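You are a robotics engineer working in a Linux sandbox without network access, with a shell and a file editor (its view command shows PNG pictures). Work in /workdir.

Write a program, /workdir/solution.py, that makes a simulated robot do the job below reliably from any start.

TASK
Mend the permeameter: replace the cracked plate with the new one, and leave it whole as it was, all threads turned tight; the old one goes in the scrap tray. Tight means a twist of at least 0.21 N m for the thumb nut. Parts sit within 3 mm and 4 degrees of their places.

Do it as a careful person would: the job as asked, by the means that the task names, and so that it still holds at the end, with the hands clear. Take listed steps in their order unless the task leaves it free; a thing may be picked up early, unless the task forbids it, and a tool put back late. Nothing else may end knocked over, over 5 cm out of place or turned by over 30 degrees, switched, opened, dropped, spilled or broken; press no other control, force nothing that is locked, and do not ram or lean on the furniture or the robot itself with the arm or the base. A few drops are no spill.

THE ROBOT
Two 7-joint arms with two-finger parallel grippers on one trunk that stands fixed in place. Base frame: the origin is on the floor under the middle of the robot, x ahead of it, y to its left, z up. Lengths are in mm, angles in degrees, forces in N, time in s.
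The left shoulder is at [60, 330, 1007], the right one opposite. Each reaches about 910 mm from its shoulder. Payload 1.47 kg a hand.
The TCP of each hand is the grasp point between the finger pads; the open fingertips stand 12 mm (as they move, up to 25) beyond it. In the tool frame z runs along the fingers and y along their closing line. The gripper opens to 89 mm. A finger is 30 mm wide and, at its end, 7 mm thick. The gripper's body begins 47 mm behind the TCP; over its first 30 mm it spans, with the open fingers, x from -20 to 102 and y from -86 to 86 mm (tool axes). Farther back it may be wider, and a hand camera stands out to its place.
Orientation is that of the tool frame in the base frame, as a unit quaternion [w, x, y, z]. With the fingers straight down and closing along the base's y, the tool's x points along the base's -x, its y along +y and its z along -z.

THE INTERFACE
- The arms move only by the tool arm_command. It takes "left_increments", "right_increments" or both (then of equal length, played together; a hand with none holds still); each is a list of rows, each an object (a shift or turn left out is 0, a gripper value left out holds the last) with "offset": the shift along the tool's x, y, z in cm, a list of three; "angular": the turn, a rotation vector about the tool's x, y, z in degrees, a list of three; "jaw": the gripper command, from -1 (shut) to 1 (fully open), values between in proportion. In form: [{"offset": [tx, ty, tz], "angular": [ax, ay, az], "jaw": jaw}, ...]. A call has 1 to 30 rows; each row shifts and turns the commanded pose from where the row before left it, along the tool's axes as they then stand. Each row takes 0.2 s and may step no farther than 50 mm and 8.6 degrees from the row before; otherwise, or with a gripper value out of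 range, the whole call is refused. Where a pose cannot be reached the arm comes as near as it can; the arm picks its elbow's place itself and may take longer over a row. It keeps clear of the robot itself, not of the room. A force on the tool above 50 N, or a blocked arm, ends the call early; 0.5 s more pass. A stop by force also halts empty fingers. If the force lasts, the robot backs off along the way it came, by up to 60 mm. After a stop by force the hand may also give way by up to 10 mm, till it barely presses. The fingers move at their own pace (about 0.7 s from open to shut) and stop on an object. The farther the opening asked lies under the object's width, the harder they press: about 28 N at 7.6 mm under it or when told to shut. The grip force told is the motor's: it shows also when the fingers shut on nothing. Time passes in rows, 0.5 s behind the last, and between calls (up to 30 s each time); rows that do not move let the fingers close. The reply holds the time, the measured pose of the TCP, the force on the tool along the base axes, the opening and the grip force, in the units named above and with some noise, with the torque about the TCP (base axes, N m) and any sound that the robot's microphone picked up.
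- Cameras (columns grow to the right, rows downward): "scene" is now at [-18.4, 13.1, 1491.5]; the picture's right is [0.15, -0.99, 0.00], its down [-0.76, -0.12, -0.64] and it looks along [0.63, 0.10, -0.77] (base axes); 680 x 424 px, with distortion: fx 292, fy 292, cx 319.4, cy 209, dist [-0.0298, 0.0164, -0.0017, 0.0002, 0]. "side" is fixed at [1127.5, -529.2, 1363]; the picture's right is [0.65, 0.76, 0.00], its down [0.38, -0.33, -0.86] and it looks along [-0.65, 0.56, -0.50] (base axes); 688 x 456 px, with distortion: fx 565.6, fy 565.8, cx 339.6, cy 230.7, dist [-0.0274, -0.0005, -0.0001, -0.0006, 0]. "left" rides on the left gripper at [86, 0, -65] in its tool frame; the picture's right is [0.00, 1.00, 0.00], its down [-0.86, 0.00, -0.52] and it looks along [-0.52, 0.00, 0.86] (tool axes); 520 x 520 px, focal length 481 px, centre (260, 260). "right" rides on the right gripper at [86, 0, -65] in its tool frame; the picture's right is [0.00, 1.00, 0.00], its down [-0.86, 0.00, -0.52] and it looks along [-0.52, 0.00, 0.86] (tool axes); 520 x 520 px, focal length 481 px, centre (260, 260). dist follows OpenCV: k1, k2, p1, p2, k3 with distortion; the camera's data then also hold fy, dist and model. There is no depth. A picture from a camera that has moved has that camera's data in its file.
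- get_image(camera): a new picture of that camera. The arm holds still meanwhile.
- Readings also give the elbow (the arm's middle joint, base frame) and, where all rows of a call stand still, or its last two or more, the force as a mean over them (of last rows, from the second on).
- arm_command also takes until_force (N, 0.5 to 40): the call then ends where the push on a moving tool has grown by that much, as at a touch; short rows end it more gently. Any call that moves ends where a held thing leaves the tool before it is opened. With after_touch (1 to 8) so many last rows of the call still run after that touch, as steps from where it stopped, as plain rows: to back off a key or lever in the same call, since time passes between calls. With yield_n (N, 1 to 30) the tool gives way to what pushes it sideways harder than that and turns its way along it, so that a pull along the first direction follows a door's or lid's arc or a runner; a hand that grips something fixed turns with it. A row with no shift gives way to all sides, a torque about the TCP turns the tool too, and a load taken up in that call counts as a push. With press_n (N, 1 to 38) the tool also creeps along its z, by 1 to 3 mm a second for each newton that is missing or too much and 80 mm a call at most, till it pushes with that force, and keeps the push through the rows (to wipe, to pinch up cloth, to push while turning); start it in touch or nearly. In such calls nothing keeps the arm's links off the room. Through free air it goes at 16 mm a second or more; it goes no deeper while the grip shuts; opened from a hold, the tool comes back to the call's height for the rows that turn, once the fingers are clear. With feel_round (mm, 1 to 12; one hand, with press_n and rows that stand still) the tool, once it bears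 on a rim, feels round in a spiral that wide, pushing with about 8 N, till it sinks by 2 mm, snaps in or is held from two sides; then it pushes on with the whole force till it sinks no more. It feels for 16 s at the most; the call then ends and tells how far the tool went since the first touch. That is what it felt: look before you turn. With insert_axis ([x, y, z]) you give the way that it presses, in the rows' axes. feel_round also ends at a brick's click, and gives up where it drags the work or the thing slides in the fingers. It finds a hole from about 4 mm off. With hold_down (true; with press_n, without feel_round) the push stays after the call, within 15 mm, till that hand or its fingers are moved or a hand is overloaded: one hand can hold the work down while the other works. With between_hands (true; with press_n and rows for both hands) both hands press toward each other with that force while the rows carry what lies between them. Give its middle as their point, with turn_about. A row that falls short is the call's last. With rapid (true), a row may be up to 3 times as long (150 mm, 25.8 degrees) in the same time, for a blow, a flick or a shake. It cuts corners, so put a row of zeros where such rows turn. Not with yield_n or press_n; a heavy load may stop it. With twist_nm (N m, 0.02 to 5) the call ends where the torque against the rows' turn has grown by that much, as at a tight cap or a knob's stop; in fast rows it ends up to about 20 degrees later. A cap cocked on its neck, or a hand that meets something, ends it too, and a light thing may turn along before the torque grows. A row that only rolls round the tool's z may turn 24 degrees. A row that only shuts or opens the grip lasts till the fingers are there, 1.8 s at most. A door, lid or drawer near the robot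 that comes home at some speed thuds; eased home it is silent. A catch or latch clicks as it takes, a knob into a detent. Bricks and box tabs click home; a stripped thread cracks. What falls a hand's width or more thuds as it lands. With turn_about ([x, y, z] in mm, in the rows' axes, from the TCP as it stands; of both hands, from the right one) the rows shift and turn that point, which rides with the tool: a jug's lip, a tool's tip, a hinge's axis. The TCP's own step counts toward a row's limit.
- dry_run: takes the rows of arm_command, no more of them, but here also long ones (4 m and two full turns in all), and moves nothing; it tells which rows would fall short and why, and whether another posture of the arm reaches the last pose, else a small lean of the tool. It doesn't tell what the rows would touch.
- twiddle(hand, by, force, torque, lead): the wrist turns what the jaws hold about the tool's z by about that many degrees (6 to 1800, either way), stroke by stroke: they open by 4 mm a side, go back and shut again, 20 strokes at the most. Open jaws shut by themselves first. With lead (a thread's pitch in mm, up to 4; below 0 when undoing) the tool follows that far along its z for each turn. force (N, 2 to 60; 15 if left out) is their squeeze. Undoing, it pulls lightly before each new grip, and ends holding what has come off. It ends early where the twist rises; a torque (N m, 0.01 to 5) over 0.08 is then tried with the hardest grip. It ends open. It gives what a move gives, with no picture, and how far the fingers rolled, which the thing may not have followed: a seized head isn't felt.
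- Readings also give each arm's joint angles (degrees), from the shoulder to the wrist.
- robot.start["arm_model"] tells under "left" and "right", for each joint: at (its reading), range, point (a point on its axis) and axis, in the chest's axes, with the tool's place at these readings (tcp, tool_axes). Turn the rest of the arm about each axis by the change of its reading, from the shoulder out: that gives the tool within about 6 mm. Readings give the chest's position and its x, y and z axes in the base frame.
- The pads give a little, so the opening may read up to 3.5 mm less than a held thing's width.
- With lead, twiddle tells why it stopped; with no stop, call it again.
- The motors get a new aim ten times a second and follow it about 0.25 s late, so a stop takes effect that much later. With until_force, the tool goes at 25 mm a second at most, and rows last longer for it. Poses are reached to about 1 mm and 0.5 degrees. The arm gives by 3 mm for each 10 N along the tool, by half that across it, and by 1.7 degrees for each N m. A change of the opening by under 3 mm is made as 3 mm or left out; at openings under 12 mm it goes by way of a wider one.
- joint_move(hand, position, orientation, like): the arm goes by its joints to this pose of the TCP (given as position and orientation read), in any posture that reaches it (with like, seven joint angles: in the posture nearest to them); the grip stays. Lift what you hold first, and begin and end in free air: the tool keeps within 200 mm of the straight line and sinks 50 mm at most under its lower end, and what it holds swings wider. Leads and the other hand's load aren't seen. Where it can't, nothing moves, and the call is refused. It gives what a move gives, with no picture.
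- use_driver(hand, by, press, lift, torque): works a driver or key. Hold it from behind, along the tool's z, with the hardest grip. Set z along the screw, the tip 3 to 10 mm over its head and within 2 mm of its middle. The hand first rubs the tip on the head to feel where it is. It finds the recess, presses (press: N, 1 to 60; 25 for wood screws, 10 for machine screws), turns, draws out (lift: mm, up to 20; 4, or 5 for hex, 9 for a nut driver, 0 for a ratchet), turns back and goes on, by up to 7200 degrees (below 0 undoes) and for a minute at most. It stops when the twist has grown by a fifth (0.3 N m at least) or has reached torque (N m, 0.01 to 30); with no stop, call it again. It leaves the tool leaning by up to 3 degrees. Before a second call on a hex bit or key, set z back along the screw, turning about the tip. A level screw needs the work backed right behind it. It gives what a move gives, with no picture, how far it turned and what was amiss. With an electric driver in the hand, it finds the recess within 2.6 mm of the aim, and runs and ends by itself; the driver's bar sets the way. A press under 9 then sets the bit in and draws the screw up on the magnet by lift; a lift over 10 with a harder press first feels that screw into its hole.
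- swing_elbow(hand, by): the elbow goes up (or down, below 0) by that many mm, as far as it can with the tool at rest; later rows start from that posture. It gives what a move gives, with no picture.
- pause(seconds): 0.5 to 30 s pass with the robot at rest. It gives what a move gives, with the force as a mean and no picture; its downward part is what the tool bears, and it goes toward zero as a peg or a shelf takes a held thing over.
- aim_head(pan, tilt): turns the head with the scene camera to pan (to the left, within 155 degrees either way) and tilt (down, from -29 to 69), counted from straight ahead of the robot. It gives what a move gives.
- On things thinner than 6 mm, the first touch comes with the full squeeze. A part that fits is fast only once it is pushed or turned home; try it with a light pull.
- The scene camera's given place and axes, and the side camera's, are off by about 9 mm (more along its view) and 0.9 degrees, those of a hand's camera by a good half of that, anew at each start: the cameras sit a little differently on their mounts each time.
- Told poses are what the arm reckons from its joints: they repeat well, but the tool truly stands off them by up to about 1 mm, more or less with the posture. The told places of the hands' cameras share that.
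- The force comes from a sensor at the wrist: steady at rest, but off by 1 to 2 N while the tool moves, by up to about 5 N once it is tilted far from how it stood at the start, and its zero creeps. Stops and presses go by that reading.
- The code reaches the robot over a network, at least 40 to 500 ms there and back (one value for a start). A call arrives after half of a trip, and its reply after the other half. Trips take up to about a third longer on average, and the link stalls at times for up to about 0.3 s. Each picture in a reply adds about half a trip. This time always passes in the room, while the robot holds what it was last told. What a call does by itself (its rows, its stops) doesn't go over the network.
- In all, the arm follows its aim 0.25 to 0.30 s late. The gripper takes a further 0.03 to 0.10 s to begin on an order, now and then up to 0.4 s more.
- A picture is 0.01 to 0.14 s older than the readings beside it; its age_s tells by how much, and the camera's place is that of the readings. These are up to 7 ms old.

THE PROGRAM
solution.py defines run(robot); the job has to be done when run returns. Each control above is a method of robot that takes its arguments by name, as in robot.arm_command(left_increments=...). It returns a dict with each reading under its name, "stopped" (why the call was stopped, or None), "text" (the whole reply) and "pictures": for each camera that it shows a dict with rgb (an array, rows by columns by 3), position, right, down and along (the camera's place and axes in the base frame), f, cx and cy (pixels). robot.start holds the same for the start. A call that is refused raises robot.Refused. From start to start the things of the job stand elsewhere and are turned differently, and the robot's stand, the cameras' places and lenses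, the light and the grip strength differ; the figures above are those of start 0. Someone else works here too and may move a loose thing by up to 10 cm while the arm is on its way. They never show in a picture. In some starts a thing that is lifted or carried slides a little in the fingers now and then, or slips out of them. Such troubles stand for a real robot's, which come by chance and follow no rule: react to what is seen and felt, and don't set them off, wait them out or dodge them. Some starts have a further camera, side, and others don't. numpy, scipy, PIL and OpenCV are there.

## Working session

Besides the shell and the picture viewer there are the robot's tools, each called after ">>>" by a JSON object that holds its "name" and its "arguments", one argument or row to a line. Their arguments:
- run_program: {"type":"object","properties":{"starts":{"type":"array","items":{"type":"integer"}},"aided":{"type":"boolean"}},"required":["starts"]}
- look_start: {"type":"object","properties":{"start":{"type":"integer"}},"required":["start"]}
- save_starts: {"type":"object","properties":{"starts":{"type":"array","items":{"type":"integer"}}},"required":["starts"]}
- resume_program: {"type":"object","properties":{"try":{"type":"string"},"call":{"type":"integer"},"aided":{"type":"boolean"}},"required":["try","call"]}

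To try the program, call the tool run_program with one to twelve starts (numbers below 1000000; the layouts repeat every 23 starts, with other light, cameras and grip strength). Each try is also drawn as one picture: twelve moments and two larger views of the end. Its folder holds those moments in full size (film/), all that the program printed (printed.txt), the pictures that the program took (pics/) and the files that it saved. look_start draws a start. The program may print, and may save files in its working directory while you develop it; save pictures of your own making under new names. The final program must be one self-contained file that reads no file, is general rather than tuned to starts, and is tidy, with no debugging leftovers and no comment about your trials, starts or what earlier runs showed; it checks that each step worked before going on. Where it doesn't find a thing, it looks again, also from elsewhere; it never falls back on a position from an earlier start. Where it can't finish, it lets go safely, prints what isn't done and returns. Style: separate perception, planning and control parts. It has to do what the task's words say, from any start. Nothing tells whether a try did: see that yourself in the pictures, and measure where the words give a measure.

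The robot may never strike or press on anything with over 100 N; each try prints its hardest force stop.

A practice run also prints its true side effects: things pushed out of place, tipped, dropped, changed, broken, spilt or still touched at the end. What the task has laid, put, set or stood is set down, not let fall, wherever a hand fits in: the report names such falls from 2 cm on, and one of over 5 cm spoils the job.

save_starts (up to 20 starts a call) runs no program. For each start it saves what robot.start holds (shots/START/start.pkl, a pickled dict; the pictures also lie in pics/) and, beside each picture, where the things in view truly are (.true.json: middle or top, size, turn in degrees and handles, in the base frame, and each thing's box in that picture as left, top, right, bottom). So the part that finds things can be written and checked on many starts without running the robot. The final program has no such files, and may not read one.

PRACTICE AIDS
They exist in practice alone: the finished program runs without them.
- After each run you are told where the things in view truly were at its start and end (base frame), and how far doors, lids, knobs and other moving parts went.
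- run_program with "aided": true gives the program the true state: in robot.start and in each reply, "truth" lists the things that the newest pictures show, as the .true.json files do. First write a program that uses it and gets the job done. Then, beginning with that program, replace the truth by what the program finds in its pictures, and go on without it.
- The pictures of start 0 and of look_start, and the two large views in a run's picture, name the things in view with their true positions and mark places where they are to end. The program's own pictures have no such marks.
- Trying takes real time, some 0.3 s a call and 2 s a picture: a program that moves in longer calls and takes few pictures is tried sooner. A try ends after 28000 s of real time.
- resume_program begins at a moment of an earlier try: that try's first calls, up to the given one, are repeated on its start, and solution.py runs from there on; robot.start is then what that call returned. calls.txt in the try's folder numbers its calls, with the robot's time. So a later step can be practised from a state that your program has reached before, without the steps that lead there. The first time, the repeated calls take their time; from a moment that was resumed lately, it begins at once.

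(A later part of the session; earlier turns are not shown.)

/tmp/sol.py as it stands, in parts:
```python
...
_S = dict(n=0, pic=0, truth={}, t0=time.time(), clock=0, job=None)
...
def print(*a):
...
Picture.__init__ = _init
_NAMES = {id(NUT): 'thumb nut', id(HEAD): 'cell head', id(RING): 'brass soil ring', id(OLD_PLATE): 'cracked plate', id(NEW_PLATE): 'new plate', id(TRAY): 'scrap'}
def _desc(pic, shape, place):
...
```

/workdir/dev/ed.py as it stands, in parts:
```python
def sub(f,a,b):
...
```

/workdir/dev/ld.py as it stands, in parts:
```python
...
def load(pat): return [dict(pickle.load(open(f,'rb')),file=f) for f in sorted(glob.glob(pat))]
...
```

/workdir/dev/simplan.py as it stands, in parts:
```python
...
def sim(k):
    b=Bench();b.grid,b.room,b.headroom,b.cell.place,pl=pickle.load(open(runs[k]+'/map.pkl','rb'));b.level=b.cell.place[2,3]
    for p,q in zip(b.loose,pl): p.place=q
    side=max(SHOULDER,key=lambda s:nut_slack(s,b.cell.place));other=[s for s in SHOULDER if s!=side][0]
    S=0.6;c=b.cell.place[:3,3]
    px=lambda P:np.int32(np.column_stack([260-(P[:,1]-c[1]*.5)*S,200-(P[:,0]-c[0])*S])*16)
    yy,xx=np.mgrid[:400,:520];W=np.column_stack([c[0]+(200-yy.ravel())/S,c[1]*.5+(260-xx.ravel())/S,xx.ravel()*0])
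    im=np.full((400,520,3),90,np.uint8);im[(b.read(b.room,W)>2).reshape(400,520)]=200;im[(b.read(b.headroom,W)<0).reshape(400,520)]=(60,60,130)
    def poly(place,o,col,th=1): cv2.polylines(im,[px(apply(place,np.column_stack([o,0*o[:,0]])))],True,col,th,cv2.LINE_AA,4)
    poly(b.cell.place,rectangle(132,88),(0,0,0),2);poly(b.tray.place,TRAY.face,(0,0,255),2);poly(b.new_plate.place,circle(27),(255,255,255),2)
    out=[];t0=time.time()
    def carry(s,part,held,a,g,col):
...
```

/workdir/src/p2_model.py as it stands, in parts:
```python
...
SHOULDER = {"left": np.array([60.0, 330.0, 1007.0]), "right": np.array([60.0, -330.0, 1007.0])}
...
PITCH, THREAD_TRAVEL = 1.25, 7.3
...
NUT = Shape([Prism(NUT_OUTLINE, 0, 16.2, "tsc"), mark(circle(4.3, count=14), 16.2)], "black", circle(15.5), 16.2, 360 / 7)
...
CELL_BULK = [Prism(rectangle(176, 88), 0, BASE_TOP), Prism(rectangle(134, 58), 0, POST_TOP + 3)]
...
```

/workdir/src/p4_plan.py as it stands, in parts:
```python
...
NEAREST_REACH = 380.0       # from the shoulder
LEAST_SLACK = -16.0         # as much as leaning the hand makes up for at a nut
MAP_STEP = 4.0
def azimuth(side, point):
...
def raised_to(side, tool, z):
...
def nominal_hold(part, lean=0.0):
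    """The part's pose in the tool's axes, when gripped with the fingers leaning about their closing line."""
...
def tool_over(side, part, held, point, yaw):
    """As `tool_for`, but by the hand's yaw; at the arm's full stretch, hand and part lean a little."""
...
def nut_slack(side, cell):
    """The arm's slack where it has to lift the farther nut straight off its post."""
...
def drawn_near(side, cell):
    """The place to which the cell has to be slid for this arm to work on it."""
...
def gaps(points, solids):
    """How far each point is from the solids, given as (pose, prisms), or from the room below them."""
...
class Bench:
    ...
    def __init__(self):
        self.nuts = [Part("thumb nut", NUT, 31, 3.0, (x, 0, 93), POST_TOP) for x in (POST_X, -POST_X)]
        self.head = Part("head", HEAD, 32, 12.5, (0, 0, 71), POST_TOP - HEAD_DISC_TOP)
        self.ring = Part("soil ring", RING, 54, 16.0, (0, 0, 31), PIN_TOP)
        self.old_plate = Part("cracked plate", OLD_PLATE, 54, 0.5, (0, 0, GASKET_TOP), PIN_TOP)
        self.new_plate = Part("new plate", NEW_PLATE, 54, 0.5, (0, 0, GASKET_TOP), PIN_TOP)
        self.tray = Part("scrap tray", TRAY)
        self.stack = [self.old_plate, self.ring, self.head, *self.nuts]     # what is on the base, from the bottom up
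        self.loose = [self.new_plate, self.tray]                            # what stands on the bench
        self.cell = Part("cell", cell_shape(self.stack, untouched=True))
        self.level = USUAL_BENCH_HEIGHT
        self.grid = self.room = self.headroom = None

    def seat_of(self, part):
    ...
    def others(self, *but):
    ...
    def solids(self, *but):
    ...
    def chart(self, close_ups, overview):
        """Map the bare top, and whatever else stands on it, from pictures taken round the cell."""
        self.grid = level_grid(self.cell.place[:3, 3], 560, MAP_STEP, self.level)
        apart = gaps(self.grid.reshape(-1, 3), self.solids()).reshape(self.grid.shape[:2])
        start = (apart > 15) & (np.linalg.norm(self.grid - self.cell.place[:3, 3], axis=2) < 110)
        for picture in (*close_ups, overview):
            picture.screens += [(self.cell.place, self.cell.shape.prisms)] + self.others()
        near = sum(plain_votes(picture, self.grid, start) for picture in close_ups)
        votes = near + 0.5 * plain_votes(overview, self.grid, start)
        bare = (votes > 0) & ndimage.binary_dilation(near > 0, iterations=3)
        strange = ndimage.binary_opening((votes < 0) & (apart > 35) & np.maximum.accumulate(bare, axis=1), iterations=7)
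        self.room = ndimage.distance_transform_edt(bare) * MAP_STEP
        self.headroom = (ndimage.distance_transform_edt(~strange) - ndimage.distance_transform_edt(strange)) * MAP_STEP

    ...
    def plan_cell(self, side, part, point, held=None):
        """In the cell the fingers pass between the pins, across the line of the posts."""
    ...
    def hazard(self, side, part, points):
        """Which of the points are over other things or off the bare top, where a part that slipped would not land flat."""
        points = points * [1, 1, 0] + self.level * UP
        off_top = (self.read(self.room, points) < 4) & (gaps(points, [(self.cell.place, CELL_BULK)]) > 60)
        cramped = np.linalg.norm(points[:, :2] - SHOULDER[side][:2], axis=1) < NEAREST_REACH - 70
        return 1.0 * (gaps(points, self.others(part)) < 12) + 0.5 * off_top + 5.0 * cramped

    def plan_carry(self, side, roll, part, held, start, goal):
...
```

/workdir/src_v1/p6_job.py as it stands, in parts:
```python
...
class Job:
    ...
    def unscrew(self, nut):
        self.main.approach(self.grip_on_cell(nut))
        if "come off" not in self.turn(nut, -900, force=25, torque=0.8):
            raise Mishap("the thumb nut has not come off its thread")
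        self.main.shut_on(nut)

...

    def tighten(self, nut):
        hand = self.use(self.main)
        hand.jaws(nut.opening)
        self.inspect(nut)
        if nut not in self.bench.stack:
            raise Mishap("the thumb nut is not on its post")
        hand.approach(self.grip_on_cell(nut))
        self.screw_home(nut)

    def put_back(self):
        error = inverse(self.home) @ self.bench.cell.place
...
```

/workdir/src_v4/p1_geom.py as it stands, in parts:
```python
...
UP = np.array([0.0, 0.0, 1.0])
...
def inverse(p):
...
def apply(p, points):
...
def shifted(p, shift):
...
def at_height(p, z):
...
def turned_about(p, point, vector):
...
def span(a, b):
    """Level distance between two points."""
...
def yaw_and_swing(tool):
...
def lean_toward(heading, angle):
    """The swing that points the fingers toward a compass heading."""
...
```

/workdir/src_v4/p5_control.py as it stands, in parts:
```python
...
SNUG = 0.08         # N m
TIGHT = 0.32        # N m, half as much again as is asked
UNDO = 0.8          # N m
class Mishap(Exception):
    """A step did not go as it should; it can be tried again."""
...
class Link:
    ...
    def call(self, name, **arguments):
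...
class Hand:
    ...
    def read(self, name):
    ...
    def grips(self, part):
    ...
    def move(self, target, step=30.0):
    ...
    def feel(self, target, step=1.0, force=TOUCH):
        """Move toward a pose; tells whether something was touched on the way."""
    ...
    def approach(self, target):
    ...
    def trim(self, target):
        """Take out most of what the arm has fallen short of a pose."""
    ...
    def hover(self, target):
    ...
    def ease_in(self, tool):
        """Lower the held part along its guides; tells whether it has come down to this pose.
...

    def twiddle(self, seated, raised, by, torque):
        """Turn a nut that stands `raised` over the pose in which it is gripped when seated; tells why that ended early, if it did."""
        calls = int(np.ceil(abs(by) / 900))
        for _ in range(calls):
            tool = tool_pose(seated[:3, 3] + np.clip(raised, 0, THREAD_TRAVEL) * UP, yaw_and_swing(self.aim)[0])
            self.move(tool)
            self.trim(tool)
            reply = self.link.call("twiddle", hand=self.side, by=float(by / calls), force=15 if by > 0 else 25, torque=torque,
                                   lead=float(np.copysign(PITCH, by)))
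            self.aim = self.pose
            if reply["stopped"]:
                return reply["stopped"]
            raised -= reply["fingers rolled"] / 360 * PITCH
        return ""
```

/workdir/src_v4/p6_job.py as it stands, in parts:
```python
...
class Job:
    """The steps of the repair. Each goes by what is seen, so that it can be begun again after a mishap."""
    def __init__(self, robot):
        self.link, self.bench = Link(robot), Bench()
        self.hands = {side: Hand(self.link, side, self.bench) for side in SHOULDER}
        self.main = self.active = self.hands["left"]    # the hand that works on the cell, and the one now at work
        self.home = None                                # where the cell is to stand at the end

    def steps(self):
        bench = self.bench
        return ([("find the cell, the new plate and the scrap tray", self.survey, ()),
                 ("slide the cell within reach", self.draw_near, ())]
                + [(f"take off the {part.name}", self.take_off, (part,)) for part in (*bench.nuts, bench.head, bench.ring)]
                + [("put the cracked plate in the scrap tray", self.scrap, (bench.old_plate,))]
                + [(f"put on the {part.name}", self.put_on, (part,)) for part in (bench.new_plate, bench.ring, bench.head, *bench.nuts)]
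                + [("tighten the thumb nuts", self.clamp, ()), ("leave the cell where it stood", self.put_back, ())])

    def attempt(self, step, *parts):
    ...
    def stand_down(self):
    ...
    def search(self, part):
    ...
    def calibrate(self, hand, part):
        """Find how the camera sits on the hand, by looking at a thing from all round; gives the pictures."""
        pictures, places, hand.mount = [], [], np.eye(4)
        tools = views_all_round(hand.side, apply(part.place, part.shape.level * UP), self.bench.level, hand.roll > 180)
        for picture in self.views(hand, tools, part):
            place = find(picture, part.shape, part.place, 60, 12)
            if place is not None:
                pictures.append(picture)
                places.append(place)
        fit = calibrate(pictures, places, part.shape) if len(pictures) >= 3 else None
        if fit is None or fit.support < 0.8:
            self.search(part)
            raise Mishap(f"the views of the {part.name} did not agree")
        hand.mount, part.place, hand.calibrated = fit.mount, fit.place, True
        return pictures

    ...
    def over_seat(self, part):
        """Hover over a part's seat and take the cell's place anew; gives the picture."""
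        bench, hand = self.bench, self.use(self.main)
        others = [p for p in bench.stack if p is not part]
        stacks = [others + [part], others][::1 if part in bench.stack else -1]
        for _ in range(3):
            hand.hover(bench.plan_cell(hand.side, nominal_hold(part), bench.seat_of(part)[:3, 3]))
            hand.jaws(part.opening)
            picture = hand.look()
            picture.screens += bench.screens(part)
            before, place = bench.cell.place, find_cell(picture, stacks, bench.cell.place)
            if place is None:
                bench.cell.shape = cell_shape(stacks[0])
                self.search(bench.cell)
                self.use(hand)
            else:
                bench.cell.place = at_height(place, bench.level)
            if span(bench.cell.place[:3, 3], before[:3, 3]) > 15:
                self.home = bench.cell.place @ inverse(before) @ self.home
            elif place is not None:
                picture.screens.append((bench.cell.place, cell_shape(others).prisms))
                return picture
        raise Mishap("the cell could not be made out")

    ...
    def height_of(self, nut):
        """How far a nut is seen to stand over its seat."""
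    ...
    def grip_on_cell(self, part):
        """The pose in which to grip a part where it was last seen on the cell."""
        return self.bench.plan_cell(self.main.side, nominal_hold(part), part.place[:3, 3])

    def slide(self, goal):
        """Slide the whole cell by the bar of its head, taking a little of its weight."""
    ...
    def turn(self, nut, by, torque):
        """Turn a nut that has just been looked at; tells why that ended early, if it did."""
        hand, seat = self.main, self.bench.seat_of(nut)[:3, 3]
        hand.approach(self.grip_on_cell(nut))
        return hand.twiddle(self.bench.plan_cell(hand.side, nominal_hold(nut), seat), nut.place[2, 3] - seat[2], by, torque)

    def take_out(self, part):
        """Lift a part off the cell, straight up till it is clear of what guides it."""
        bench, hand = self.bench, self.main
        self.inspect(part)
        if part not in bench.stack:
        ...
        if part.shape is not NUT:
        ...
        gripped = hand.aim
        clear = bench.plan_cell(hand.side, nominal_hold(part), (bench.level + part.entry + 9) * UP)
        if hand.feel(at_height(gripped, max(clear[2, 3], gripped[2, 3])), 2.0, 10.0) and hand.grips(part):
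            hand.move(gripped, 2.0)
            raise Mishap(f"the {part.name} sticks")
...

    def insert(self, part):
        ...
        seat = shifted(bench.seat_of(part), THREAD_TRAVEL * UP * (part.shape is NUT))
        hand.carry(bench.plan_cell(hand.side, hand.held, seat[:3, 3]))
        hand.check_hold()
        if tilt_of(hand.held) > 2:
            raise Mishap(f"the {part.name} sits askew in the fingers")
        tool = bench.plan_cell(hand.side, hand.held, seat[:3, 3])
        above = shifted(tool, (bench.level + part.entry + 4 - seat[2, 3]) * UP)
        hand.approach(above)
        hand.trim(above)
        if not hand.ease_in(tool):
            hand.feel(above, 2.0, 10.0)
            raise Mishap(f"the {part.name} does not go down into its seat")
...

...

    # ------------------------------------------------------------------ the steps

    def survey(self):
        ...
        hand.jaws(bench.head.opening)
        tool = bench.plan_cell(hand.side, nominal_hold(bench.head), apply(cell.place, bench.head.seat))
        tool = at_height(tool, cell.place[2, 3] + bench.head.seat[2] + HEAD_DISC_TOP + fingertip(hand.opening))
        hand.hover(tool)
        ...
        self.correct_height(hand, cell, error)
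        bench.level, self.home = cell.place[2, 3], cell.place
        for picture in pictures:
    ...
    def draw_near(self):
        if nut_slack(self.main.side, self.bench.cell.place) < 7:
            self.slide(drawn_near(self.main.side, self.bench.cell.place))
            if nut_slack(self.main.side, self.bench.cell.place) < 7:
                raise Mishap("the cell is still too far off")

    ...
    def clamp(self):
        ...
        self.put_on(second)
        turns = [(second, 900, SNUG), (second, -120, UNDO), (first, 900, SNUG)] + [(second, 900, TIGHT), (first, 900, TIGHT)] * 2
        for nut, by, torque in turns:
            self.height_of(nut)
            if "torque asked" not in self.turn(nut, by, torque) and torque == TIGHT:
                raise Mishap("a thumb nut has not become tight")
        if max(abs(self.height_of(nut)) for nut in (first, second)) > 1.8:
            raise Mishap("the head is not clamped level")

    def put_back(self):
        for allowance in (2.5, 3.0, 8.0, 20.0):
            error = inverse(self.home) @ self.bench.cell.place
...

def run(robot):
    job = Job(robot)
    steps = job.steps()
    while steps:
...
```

View /workdir/view/a.png

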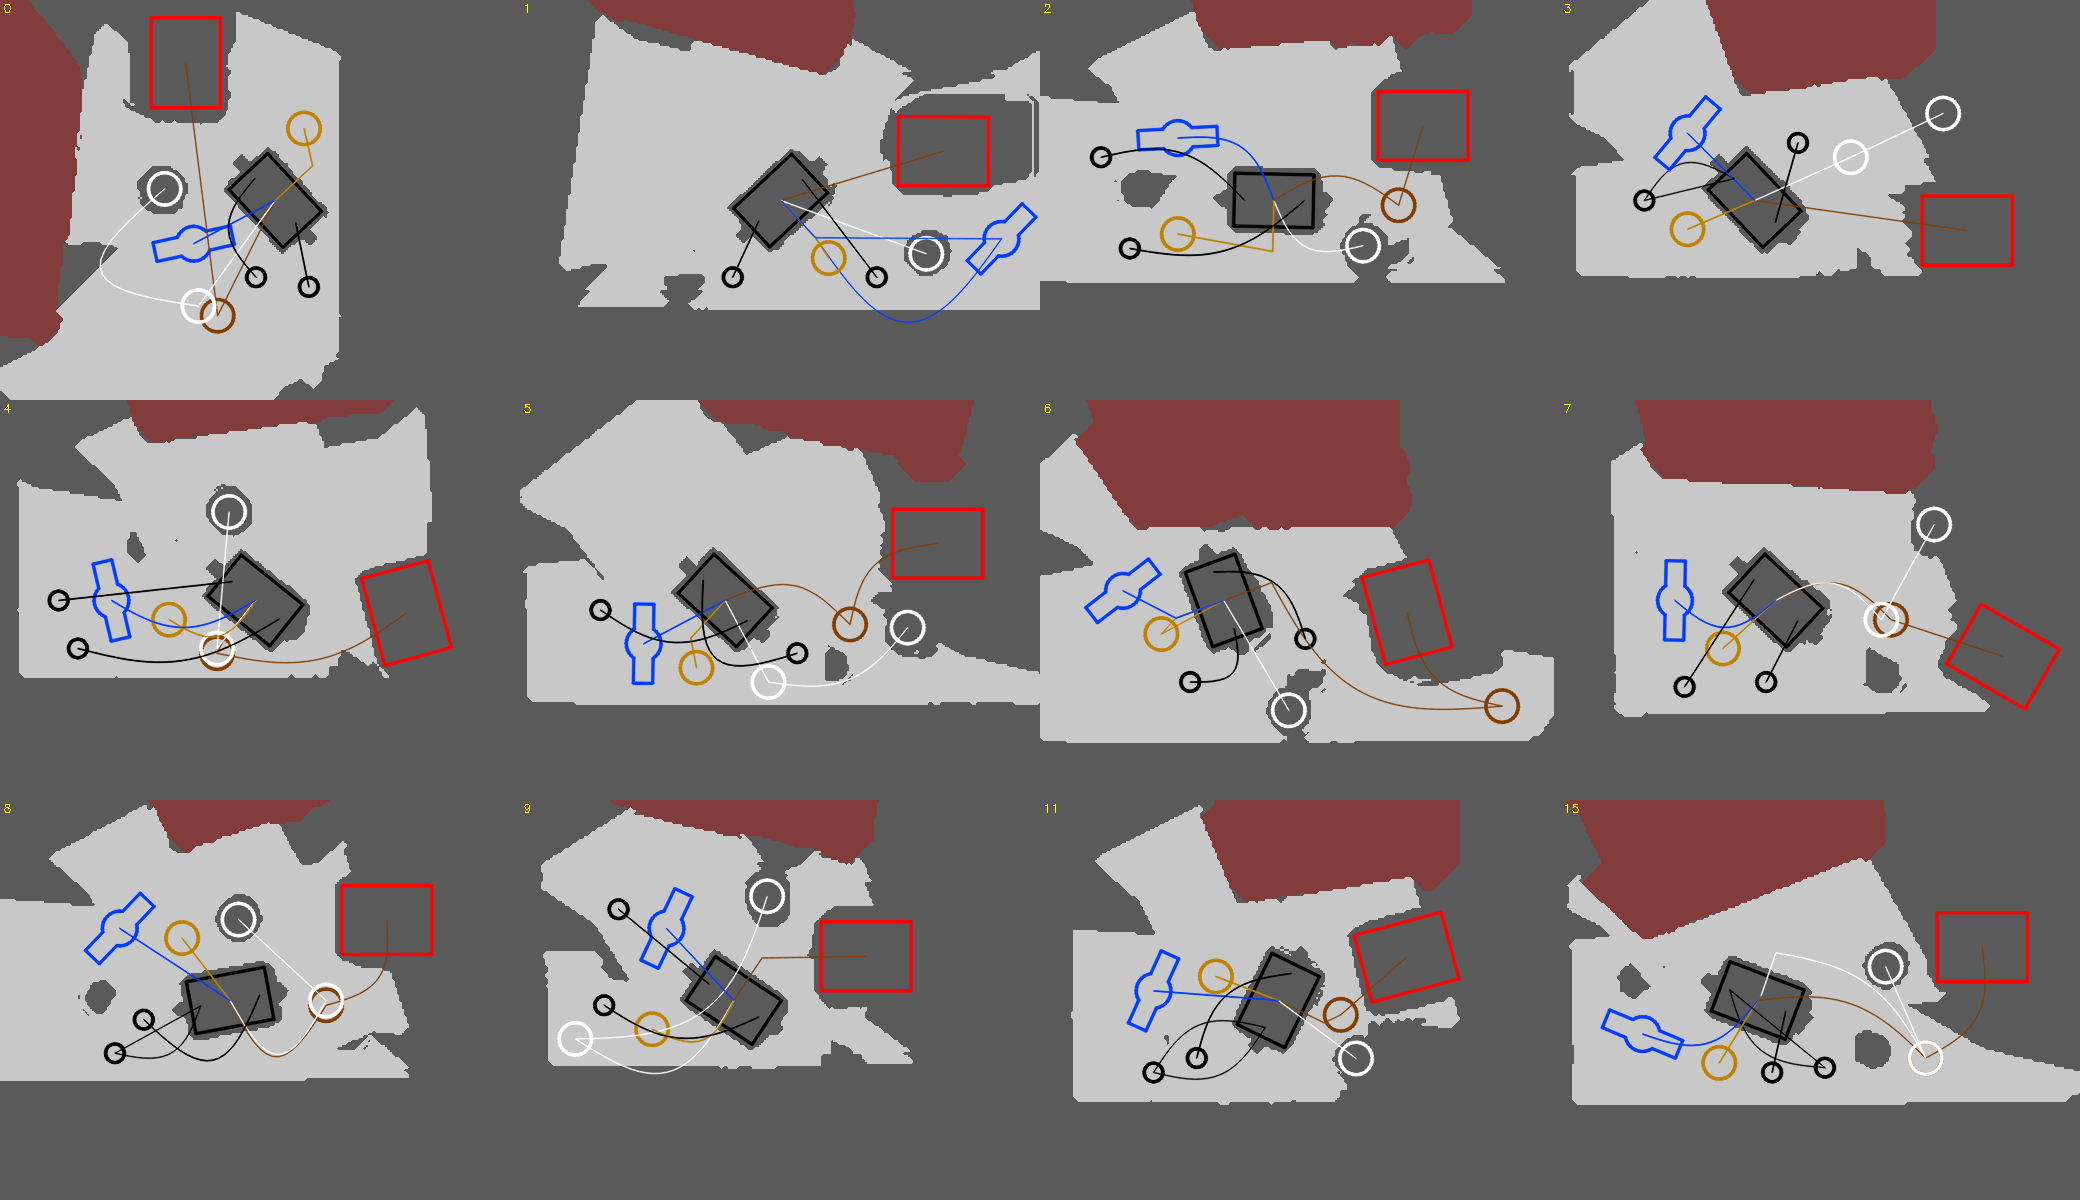

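```bash
cd /workdir && python - <<'EOF'
exec(open('/workdir/dev/ed.py').read())
sub('p4','''        off_top = (self.read(self.room, points) < 4) & (gaps(points, [(self.cell.place, CELL_BULK)]) > 60)
        cramped = np.linalg.norm(points[:, :2] - SHOULDER[side][:2], axis=1) < NEAREST_REACH - 70
        return 1.0 * (gaps(points, self.others(part)) < 12) + 0.5 * off_top + 5.0 * cramped
''','''        cramped = np.linalg.norm(points[:, :2] - SHOULDER[side][:2], axis=1) < NEAREST_REACH - 70
        return 1.0 * (gaps(points, self.others(part)) < 12) + 4.0 * ((self.read(self.inland, points) < 15) | cramped)
''')
sub('p4','''"""Which of the points are over other things or off the bare top, where a part that slipped would not land flat."""''','''"""How bad it is to carry a part over each point: should it slip, it is to land flat on the bench."""''')
sub('p4','''        self.room = ndimage.distance_transform_edt(bare) * MAP_STEP
''','''        top = cv2.fillConvexPoly(np.zeros(bare.shape, np.uint8), cv2.convexHull(cv2.findNonZero(np.uint8(bare | (apart < 20)))), 1)
        self.room, self.inland = (ndimage.distance_transform_edt(area) * MAP_STEP for area in (bare, top))
''')
sub('p4','''        self.grid = self.room = self.headroom = None
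''','''        self.grid = None
        self.room = self.inland = self.headroom = None      # maps of the distance to anything, to the edge, and to unknown things
''')
sub('/workdir/dev/simplan.py','''    side=max(SHOULDER''','''    ap=gaps(b.grid.reshape(-1,3),b.solids()).reshape(b.room.shape);top=cv2.fillConvexPoly(np.zeros(ap.shape,np.uint8),cv2.convexHull(cv2.findNonZero(np.uint8((b.room>0)|(ap<20)))),1);b.inland=ndimage.distance_transform_edt(top)*4
    side=max(SHOULDER''')
# ---- control
sub('p5','TIGHT = 0.32        # N m, half as much again as is asked','TIGHT = 0.4         # N m, nearly twice what is asked')
s=open('src/p5_control.py').read()
i=s.index('    def twiddle(')
s=s[:i]+'''    def twiddle(self, nut, seat, by, torque):
        """Turn a nut on the post over its seat; tells why that ended early, if it did."""
        calls, raised = int(np.ceil(abs(by) / 900)), nut.place[2, 3] - seat[2]
        for _ in range(calls):
            point = seat + np.clip(raised, 0, THREAD_TRAVEL) * UP
            tool = tool_over(self.side, nut, nominal_hold(nut), point, yaw_and_swing(self.aim)[0])
            self.move(tool)
            self.trim(tool)
            reply = self.link.call("twiddle", hand=self.side, by=float(by / calls), force=15 if by > 0 else 25, torque=torque,
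                                   lead=float(np.copysign(PITCH, by)))
            self.aim = self.pose
            if reply["stopped"]:
                return reply["stopped"]
            raised -= reply["fingers rolled"] / 360 * PITCH
        return ""
'''
open('src/p5_control.py','w').write(s)
# ---- job
sub('p6','hand.hover(bench.plan_cell(hand.side, nominal_hold(part), bench.seat_of(part)[:3, 3]))','hand.hover(bench.plan_cell(hand.side, part, bench.seat_of(part)[:3, 3]))')
sub('p6','return self.bench.plan_cell(self.main.side, nominal_hold(part), part.place[:3, 3])','return self.bench.plan_cell(self.main.side, part, part.place[:3, 3])')
sub('p6','''        hand, seat = self.main, self.bench.seat_of(nut)[:3, 3]
        hand.approach(self.grip_on_cell(nut))
        return hand.twiddle(self.bench.plan_cell(hand.side, nominal_hold(nut), seat), nut.place[2, 3] - seat[2], by, torque)
''','''        self.main.approach(self.grip_on_cell(nut))
        return self.main.twiddle(nut, self.bench.seat_of(nut)[:3, 3], by, torque)
''')
sub('p6','''        clear = bench.plan_cell(hand.side, nominal_hold(part), (bench.level + part.entry + 9) * UP)
        if hand.feel(at_height(gripped, max(clear[2, 3], gripped[2, 3])), 2.0, 10.0) and hand.grips(part):
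''','''        clear = bench.level + part.entry + 9 + nominal_hold(part)[2, 3]
        if hand.feel(raised_to(hand.side, gripped, max(clear, gripped[2, 3])), 2.0, 10.0) and hand.grips(part):
''')
sub('p6','''        hand.carry(bench.plan_cell(hand.side, hand.held, seat[:3, 3]))
''','''        entry = at_height(seat, bench.level + part.entry + 4)
        hand.carry(bench.plan_cell(hand.side, part, entry[:3, 3], hand.held))
''')
sub('p6','''        tool = bench.plan_cell(hand.side, hand.held, seat[:3, 3])
        above = shifted(tool, (bench.level + part.entry + 4 - seat[2, 3]) * UP)
        hand.approach(above)
        hand.trim(above)
        if not hand.ease_in(tool):
''','''        above = bench.plan_cell(hand.side, part, entry[:3, 3], hand.held)
        hand.approach(above)
        hand.trim(above)
        if not hand.ease_in(shifted(above, (seat - entry)[:3, 3])):
''')
sub('p6','''        tool = bench.plan_cell(hand.side, nominal_hold(bench.head), apply(cell.place, bench.head.seat))
''','''        tool = bench.plan_cell(hand.side, bench.head, apply(cell.place, bench.head.seat))
''')
sub('p6','''        if nut_slack(self.main.side, self.bench.cell.place) < 7:
            self.slide(drawn_near(self.main.side, self.bench.cell.place))
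            if nut_slack(self.main.side, self.bench.cell.place) < 7:
''','''        if nut_slack(self.main.side, self.bench.cell.place) < LEAST_SLACK:
            self.slide(drawn_near(self.main.side, self.bench.cell.place))
            if nut_slack(self.main.side, self.bench.cell.place) < LEAST_SLACK:
''')
sub('p6','''        turns = [(second, 900, SNUG), (second, -120, UNDO), (first, 900, SNUG)] + [(second, 900, TIGHT), (first, 900, TIGHT)] * 2
        for nut, by, torque in turns:
            self.height_of(nut)
            if "torque asked" not in self.turn(nut, by, torque) and torque == TIGHT:
                raise Mishap("a thumb nut has not become tight")
''','''        for nut, by, torque in ((second, 900, SNUG), (second, -120, UNDO), (first, 900, SNUG)):
            self.height_of(nut)
            self.turn(nut, by, torque)
        for nut in (second, first) * 2:
            self.tighten(nut)
''')
sub('p6','''    # ------------------------------------------------------------------ the steps
''','''    def tighten(self, nut):
        """Turn a nut in short goes, so that the cell can't be wound round unnoticed."""
        for _ in range(4):
            self.height_of(nut)
            if "torque asked" in self.turn(nut, 150, TIGHT):
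                return
        raise Mishap("a thumb nut has not become tight")

    # ------------------------------------------------------------------ the steps
''')
sub('p6','''if fit is None or fit.support < 0.8:
            self.search(part)''','''if fit is None or fit.support < 0.75:
            self.search(part)''')
s=open('src/p6_job.py').read()
i=s.index('\n    def put_back(');j=s.index('\n\ndef run(')
s=s[:i]+s[j:]
open('src/p6_job.py','w').write(s)
sub('p6',''', ()), ("leave the cell where it stood", self.put_back, ())])''',''', ())])''')
sub('p6','''        self.home = None                                # where the cell is to stand at the end
''','')
sub('p6','''            if span(bench.cell.place[:3, 3], before[:3, 3]) > 15:
                self.home = bench.cell.place @ inverse(before) @ self.home
            elif place is not None:
''','''            if place is not None and span(place[:3, 3], before[:3, 3]) < 15:
''')
sub('p6','bench.level, self.home = cell.place[2, 3], cell.place','bench.level = cell.place[2, 3]')
EOF
grep -n "home\|plan_cell" src/p*.py; OMP_NUM_THREADS=1 python dev/simplan.py 0 1 6 9 10 13 16 19 | cut -c1-250; cat build.sh; cat dev/e15.py | head -40
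```

```text
src/p4_plan.py:227:    def plan_cell(self, side, part, point, held=None):
src/p6_job.py:147:            hand.hover(bench.plan_cell(hand.side, part, bench.seat_of(part)[:3, 3]))
src/p6_job.py:244:        return self.bench.plan_cell(self.main.side, part, part.place[:3, 3])
src/p6_job.py:293:        hand.carry(bench.plan_cell(hand.side, part, entry[:3, 3], hand.held))
src/p6_job.py:297:        above = bench.plan_cell(hand.side, part, entry[:3, 3], hand.held)
src/p6_job.py:344:        tool = bench.plan_cell(hand.side, bench.head, apply(cell.place, bench.head.seat))
0 14s thum 191/0/81 thum 109/0/62 head 153/0/86 soil 148/0/63 crac 214/79/101 crac 424/117/94 new  358/0/0 new  217/57/91 soil 148/0/74 head 153/0/96 thum 191/0/90 thum 109/0/70
1 15s thum 103/0/59 thum 204/0/81 head 395/155/74 soil 125/0/63 crac 283/0/129 new  258/0/93 soil 125/0/74 head 395/44/84 thum 103/0/75 thum 204/0/91
6 14s thum 213/0/91 thum 150/0/48 head 184/0/74 soil 118/0/64 crac 563/92/74 crac 243/0/0 new  212/0/111 soil 120/0/74 head 184/0/85 thum 213/0/101 thum 150/0/58
9 15s thum 195/0/58 thum 276/0/94 head 259/0/58 soil 174/0/70 crac 258/0/74 new  444/113/160 new  302/102/84 soil 174/0/81 head 259/0/66 thum 195/0/68 thum 276/0/105
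10 15s thum 348/0/99 thum 103/0/80 head 150/0/132 soil 185/0/65 crac 310/0/103 new  99/0/0 new  187/0/135 soil 185/0/81 head 150/0/141 thum 348/0/112 thum 103/0/89
13 15s thum 134/0/98 thum 276/0/93 head 241/0/94 soil 130/0/73 crac 175/0/131 crac 371/0/0 new  300/0/65 soil 130/0/82 head 241/0/104 thum 134/0/107 thum 276/0/106
16 17s thum 283/0/82 thum 238/0/103 head 120/0/77 soil 185/0/76 crac 248/67/124 crac 207/0/0 new  556/0/0 new  420/0/85 soil 185/0/92 head 120/0/85 thum 283/0/96 thum 238/0/103
19 15s thum 186/0/79 thum 231/0/110 head 131/0/87 soil 157/0/121 crac 258/91/74 crac 290/0/0 new  117/0/0 new  269/0/111 soil 157/0/112 head 131/0/96 thum 186/0/88 thum 231/0/120
#!/bin/bash
# build.sh [final]
cd /workdir
out=""
for f in src/p[1-9]_*.py; do [ -n "$out" ] && printf '\n\n'; cat $f | sed -e '/./,$!d'; out=1; done > /tmp/sol.py
if [ "$1" != final ]; then cat dev/wrap.py >> /tmp/sol.py; [ -n "$1" ] && cat "$1" >> /tmp/sol.py; fi
python -m py_compile /tmp/sol.py && cp /tmp/sol.py solution.py && wc -l solution.py

def _mine(nut):
    ts = [t for t in _S['truth'] if t['name'] == 'thumb nut']
    return min(ts, key=lambda t: span(t['centre'], nut.place[:3, 3]))
def _ang(nut):
    b = [t for t in _S['truth'] if t['name'] == 'cell base'][0]; t = _mine(nut)
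    s = (t['yaw'] - b['yaw'] - getattr(nut, 'ref', 0)) % 360
    return s + 360 * round(((t['centre'][2] - 840.95) * 288 - s) / 360)
def _curve(job, nut, name, sign, limit, most):
    hand = job.main
    job.height_of(nut)
    tool = job.grip_on_cell(nut); az = azimuth(hand.side, tool[:3, 3])
    tool = tool_pose([*tool[:2, 3], job.bench.level + 121.5], az + (310 if sign > 0 else 40))
    hand.hover(tool); hand.approach(tool); hand.trim(tool)
    m0 = hand.read('moment')[2]; hand.jaws(0); hand.play([{}] * 3)
    out = []
    for k in range(int(most / 6)):
        hand.play([{'angular': [0, 0, sign * 6.0], 'offset': [0, 0, sign * 6 / 3600 * PITCH]}, {}]); ms = [hand.read('moment')[2] - m0]
        for _ in range(2): hand.play([{}]); ms.append(hand.read('moment')[2] - m0)
        m = sign * np.median(ms); out.append((_ang(nut), 100 * m))
        if m > limit or (sign < 0 and k > 5 and max(abs(o[1]) for o in out[-3:]) < 4): break
    hand.jaws(nut.opening); hand.rise()
    first = next((i for i, o in enumerate(out) if o[1] > 3), len(out) - 1)
    builtins.print(name, ' '.join('%d:%d' % o for o in out[max(first - 1, 0):]))
def _to(job, nut, goal):
    job.height_of(nut); by = _ang(nut) - goal
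    if abs(by) > 10: job.turn(nut, by, 0.8)
def _exp(robot):
    job = Job(robot); bench = job.bench; A, B = bench.nuts
    c = [t for t in robot.start['truth'] if t['name'] == 'cell base'][0]['centre']
    mode = {636: 1, 618: 1, 632: 2, 601: 2, 662: 3, 670: 3, 713: 4, 682: 5}[int(c[0])]
    builtins.print('V', mode)
    job.attempt(job.survey); job.attempt(job.draw_near)
    for part in bench.nuts + [bench.head, bench.ring]: job.attempt(job.take_off, part)
    if mode == 5: job.attempt(job.take_off, bench.old_plate); job.attempt(job.put_on, bench.new_plate)
    else: job.attempt(job.scrap, bench.old_plate)
    if mode < 4: job.attempt(job.put_on, bench.new_plate)
    if mode < 3 or mode == 5:
        for part in (bench.ring, bench.head): job.attempt(job.put_on, part)
    if mode == 2:
```

```bash
cd /workdir && python - <<'EOF'
import json
out={}
for s in range(23):
    j=json.load(open(f'/workdir/shots/{s}/pics/000_scene.true.json')); tr=j if isinstance(j,list) else [v for v in j.values() if isinstance(v,list)][0]
    out[s]=[round(v) for v in [t for t in tr if t['name']=='cell head'][0]['centre'][:2]]
open('/workdir/dev/layouts.py','w').write('''
_LAY = %r
def _layout(robot):
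    c = [t for t in robot.start['truth'] if t['name'] == 'cell head'][0]['centre']
    return min(_LAY, key=lambda k: span(_LAY[k], c))
'''%out)
print(out)
EOF
cat dev/layouts.py > dev/e16.py; cat >> dev/e16.py <<'EOF'
_over = tool_over
def tool_over(side, part, held, point, yaw):
    tool = _over(side, part, held, point, yaw)
    if part.shape is NUT and _S['lean']:
        tool = turned_about(tool, point + 9 * UP, lean_toward(azimuth(side, point), _S['lean']))
    return tool
def _exp(robot):
    job = Job(robot); bench = job.bench; A, B = bench.nuts
    _S['lean'] = {2: 3, 3: 3, 8: 3, 9: 5, 12: 5, 13: 5, 14: 7, 15: 7, 17: 7}.get(_layout(robot), 0)
    builtins.print('lean', _S['lean'])
    for step, parts in ((job.survey, ()), (job.draw_near, ()), (job.take_off, (A,)), (job.take_off, (B,)), (job.put_on, (A,)), (job.put_on, (B,)), (job.clamp, ())):
        print(step.__name__)
        if not job.attempt(step, *parts): builtins.print('FAILED', step.__name__); break
    job.stand_down()
_run = _exp
EOF
./build.sh dev/e16.py
```

```text
{0: [591, -49], 1: [678, -1], 2: [636, 90], 3: [625, 219], 4: [676, 17], 5: [720, 185], 6: [735, 257], 7: [688, 149], 8: [630, 101], 9: [606, 156], 10: [646, 20], 11: [668, 74], 12: [650, 212], 13: [664, 161], 14: [627, 206], 15: [671, 209], 16: [657, 128], 17: [665, 178], 18: [738, 140], 19: [703, 154], 20: [703, 132], 21: [681, 180], 22: [708, 164]}
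1707 solution.py
```

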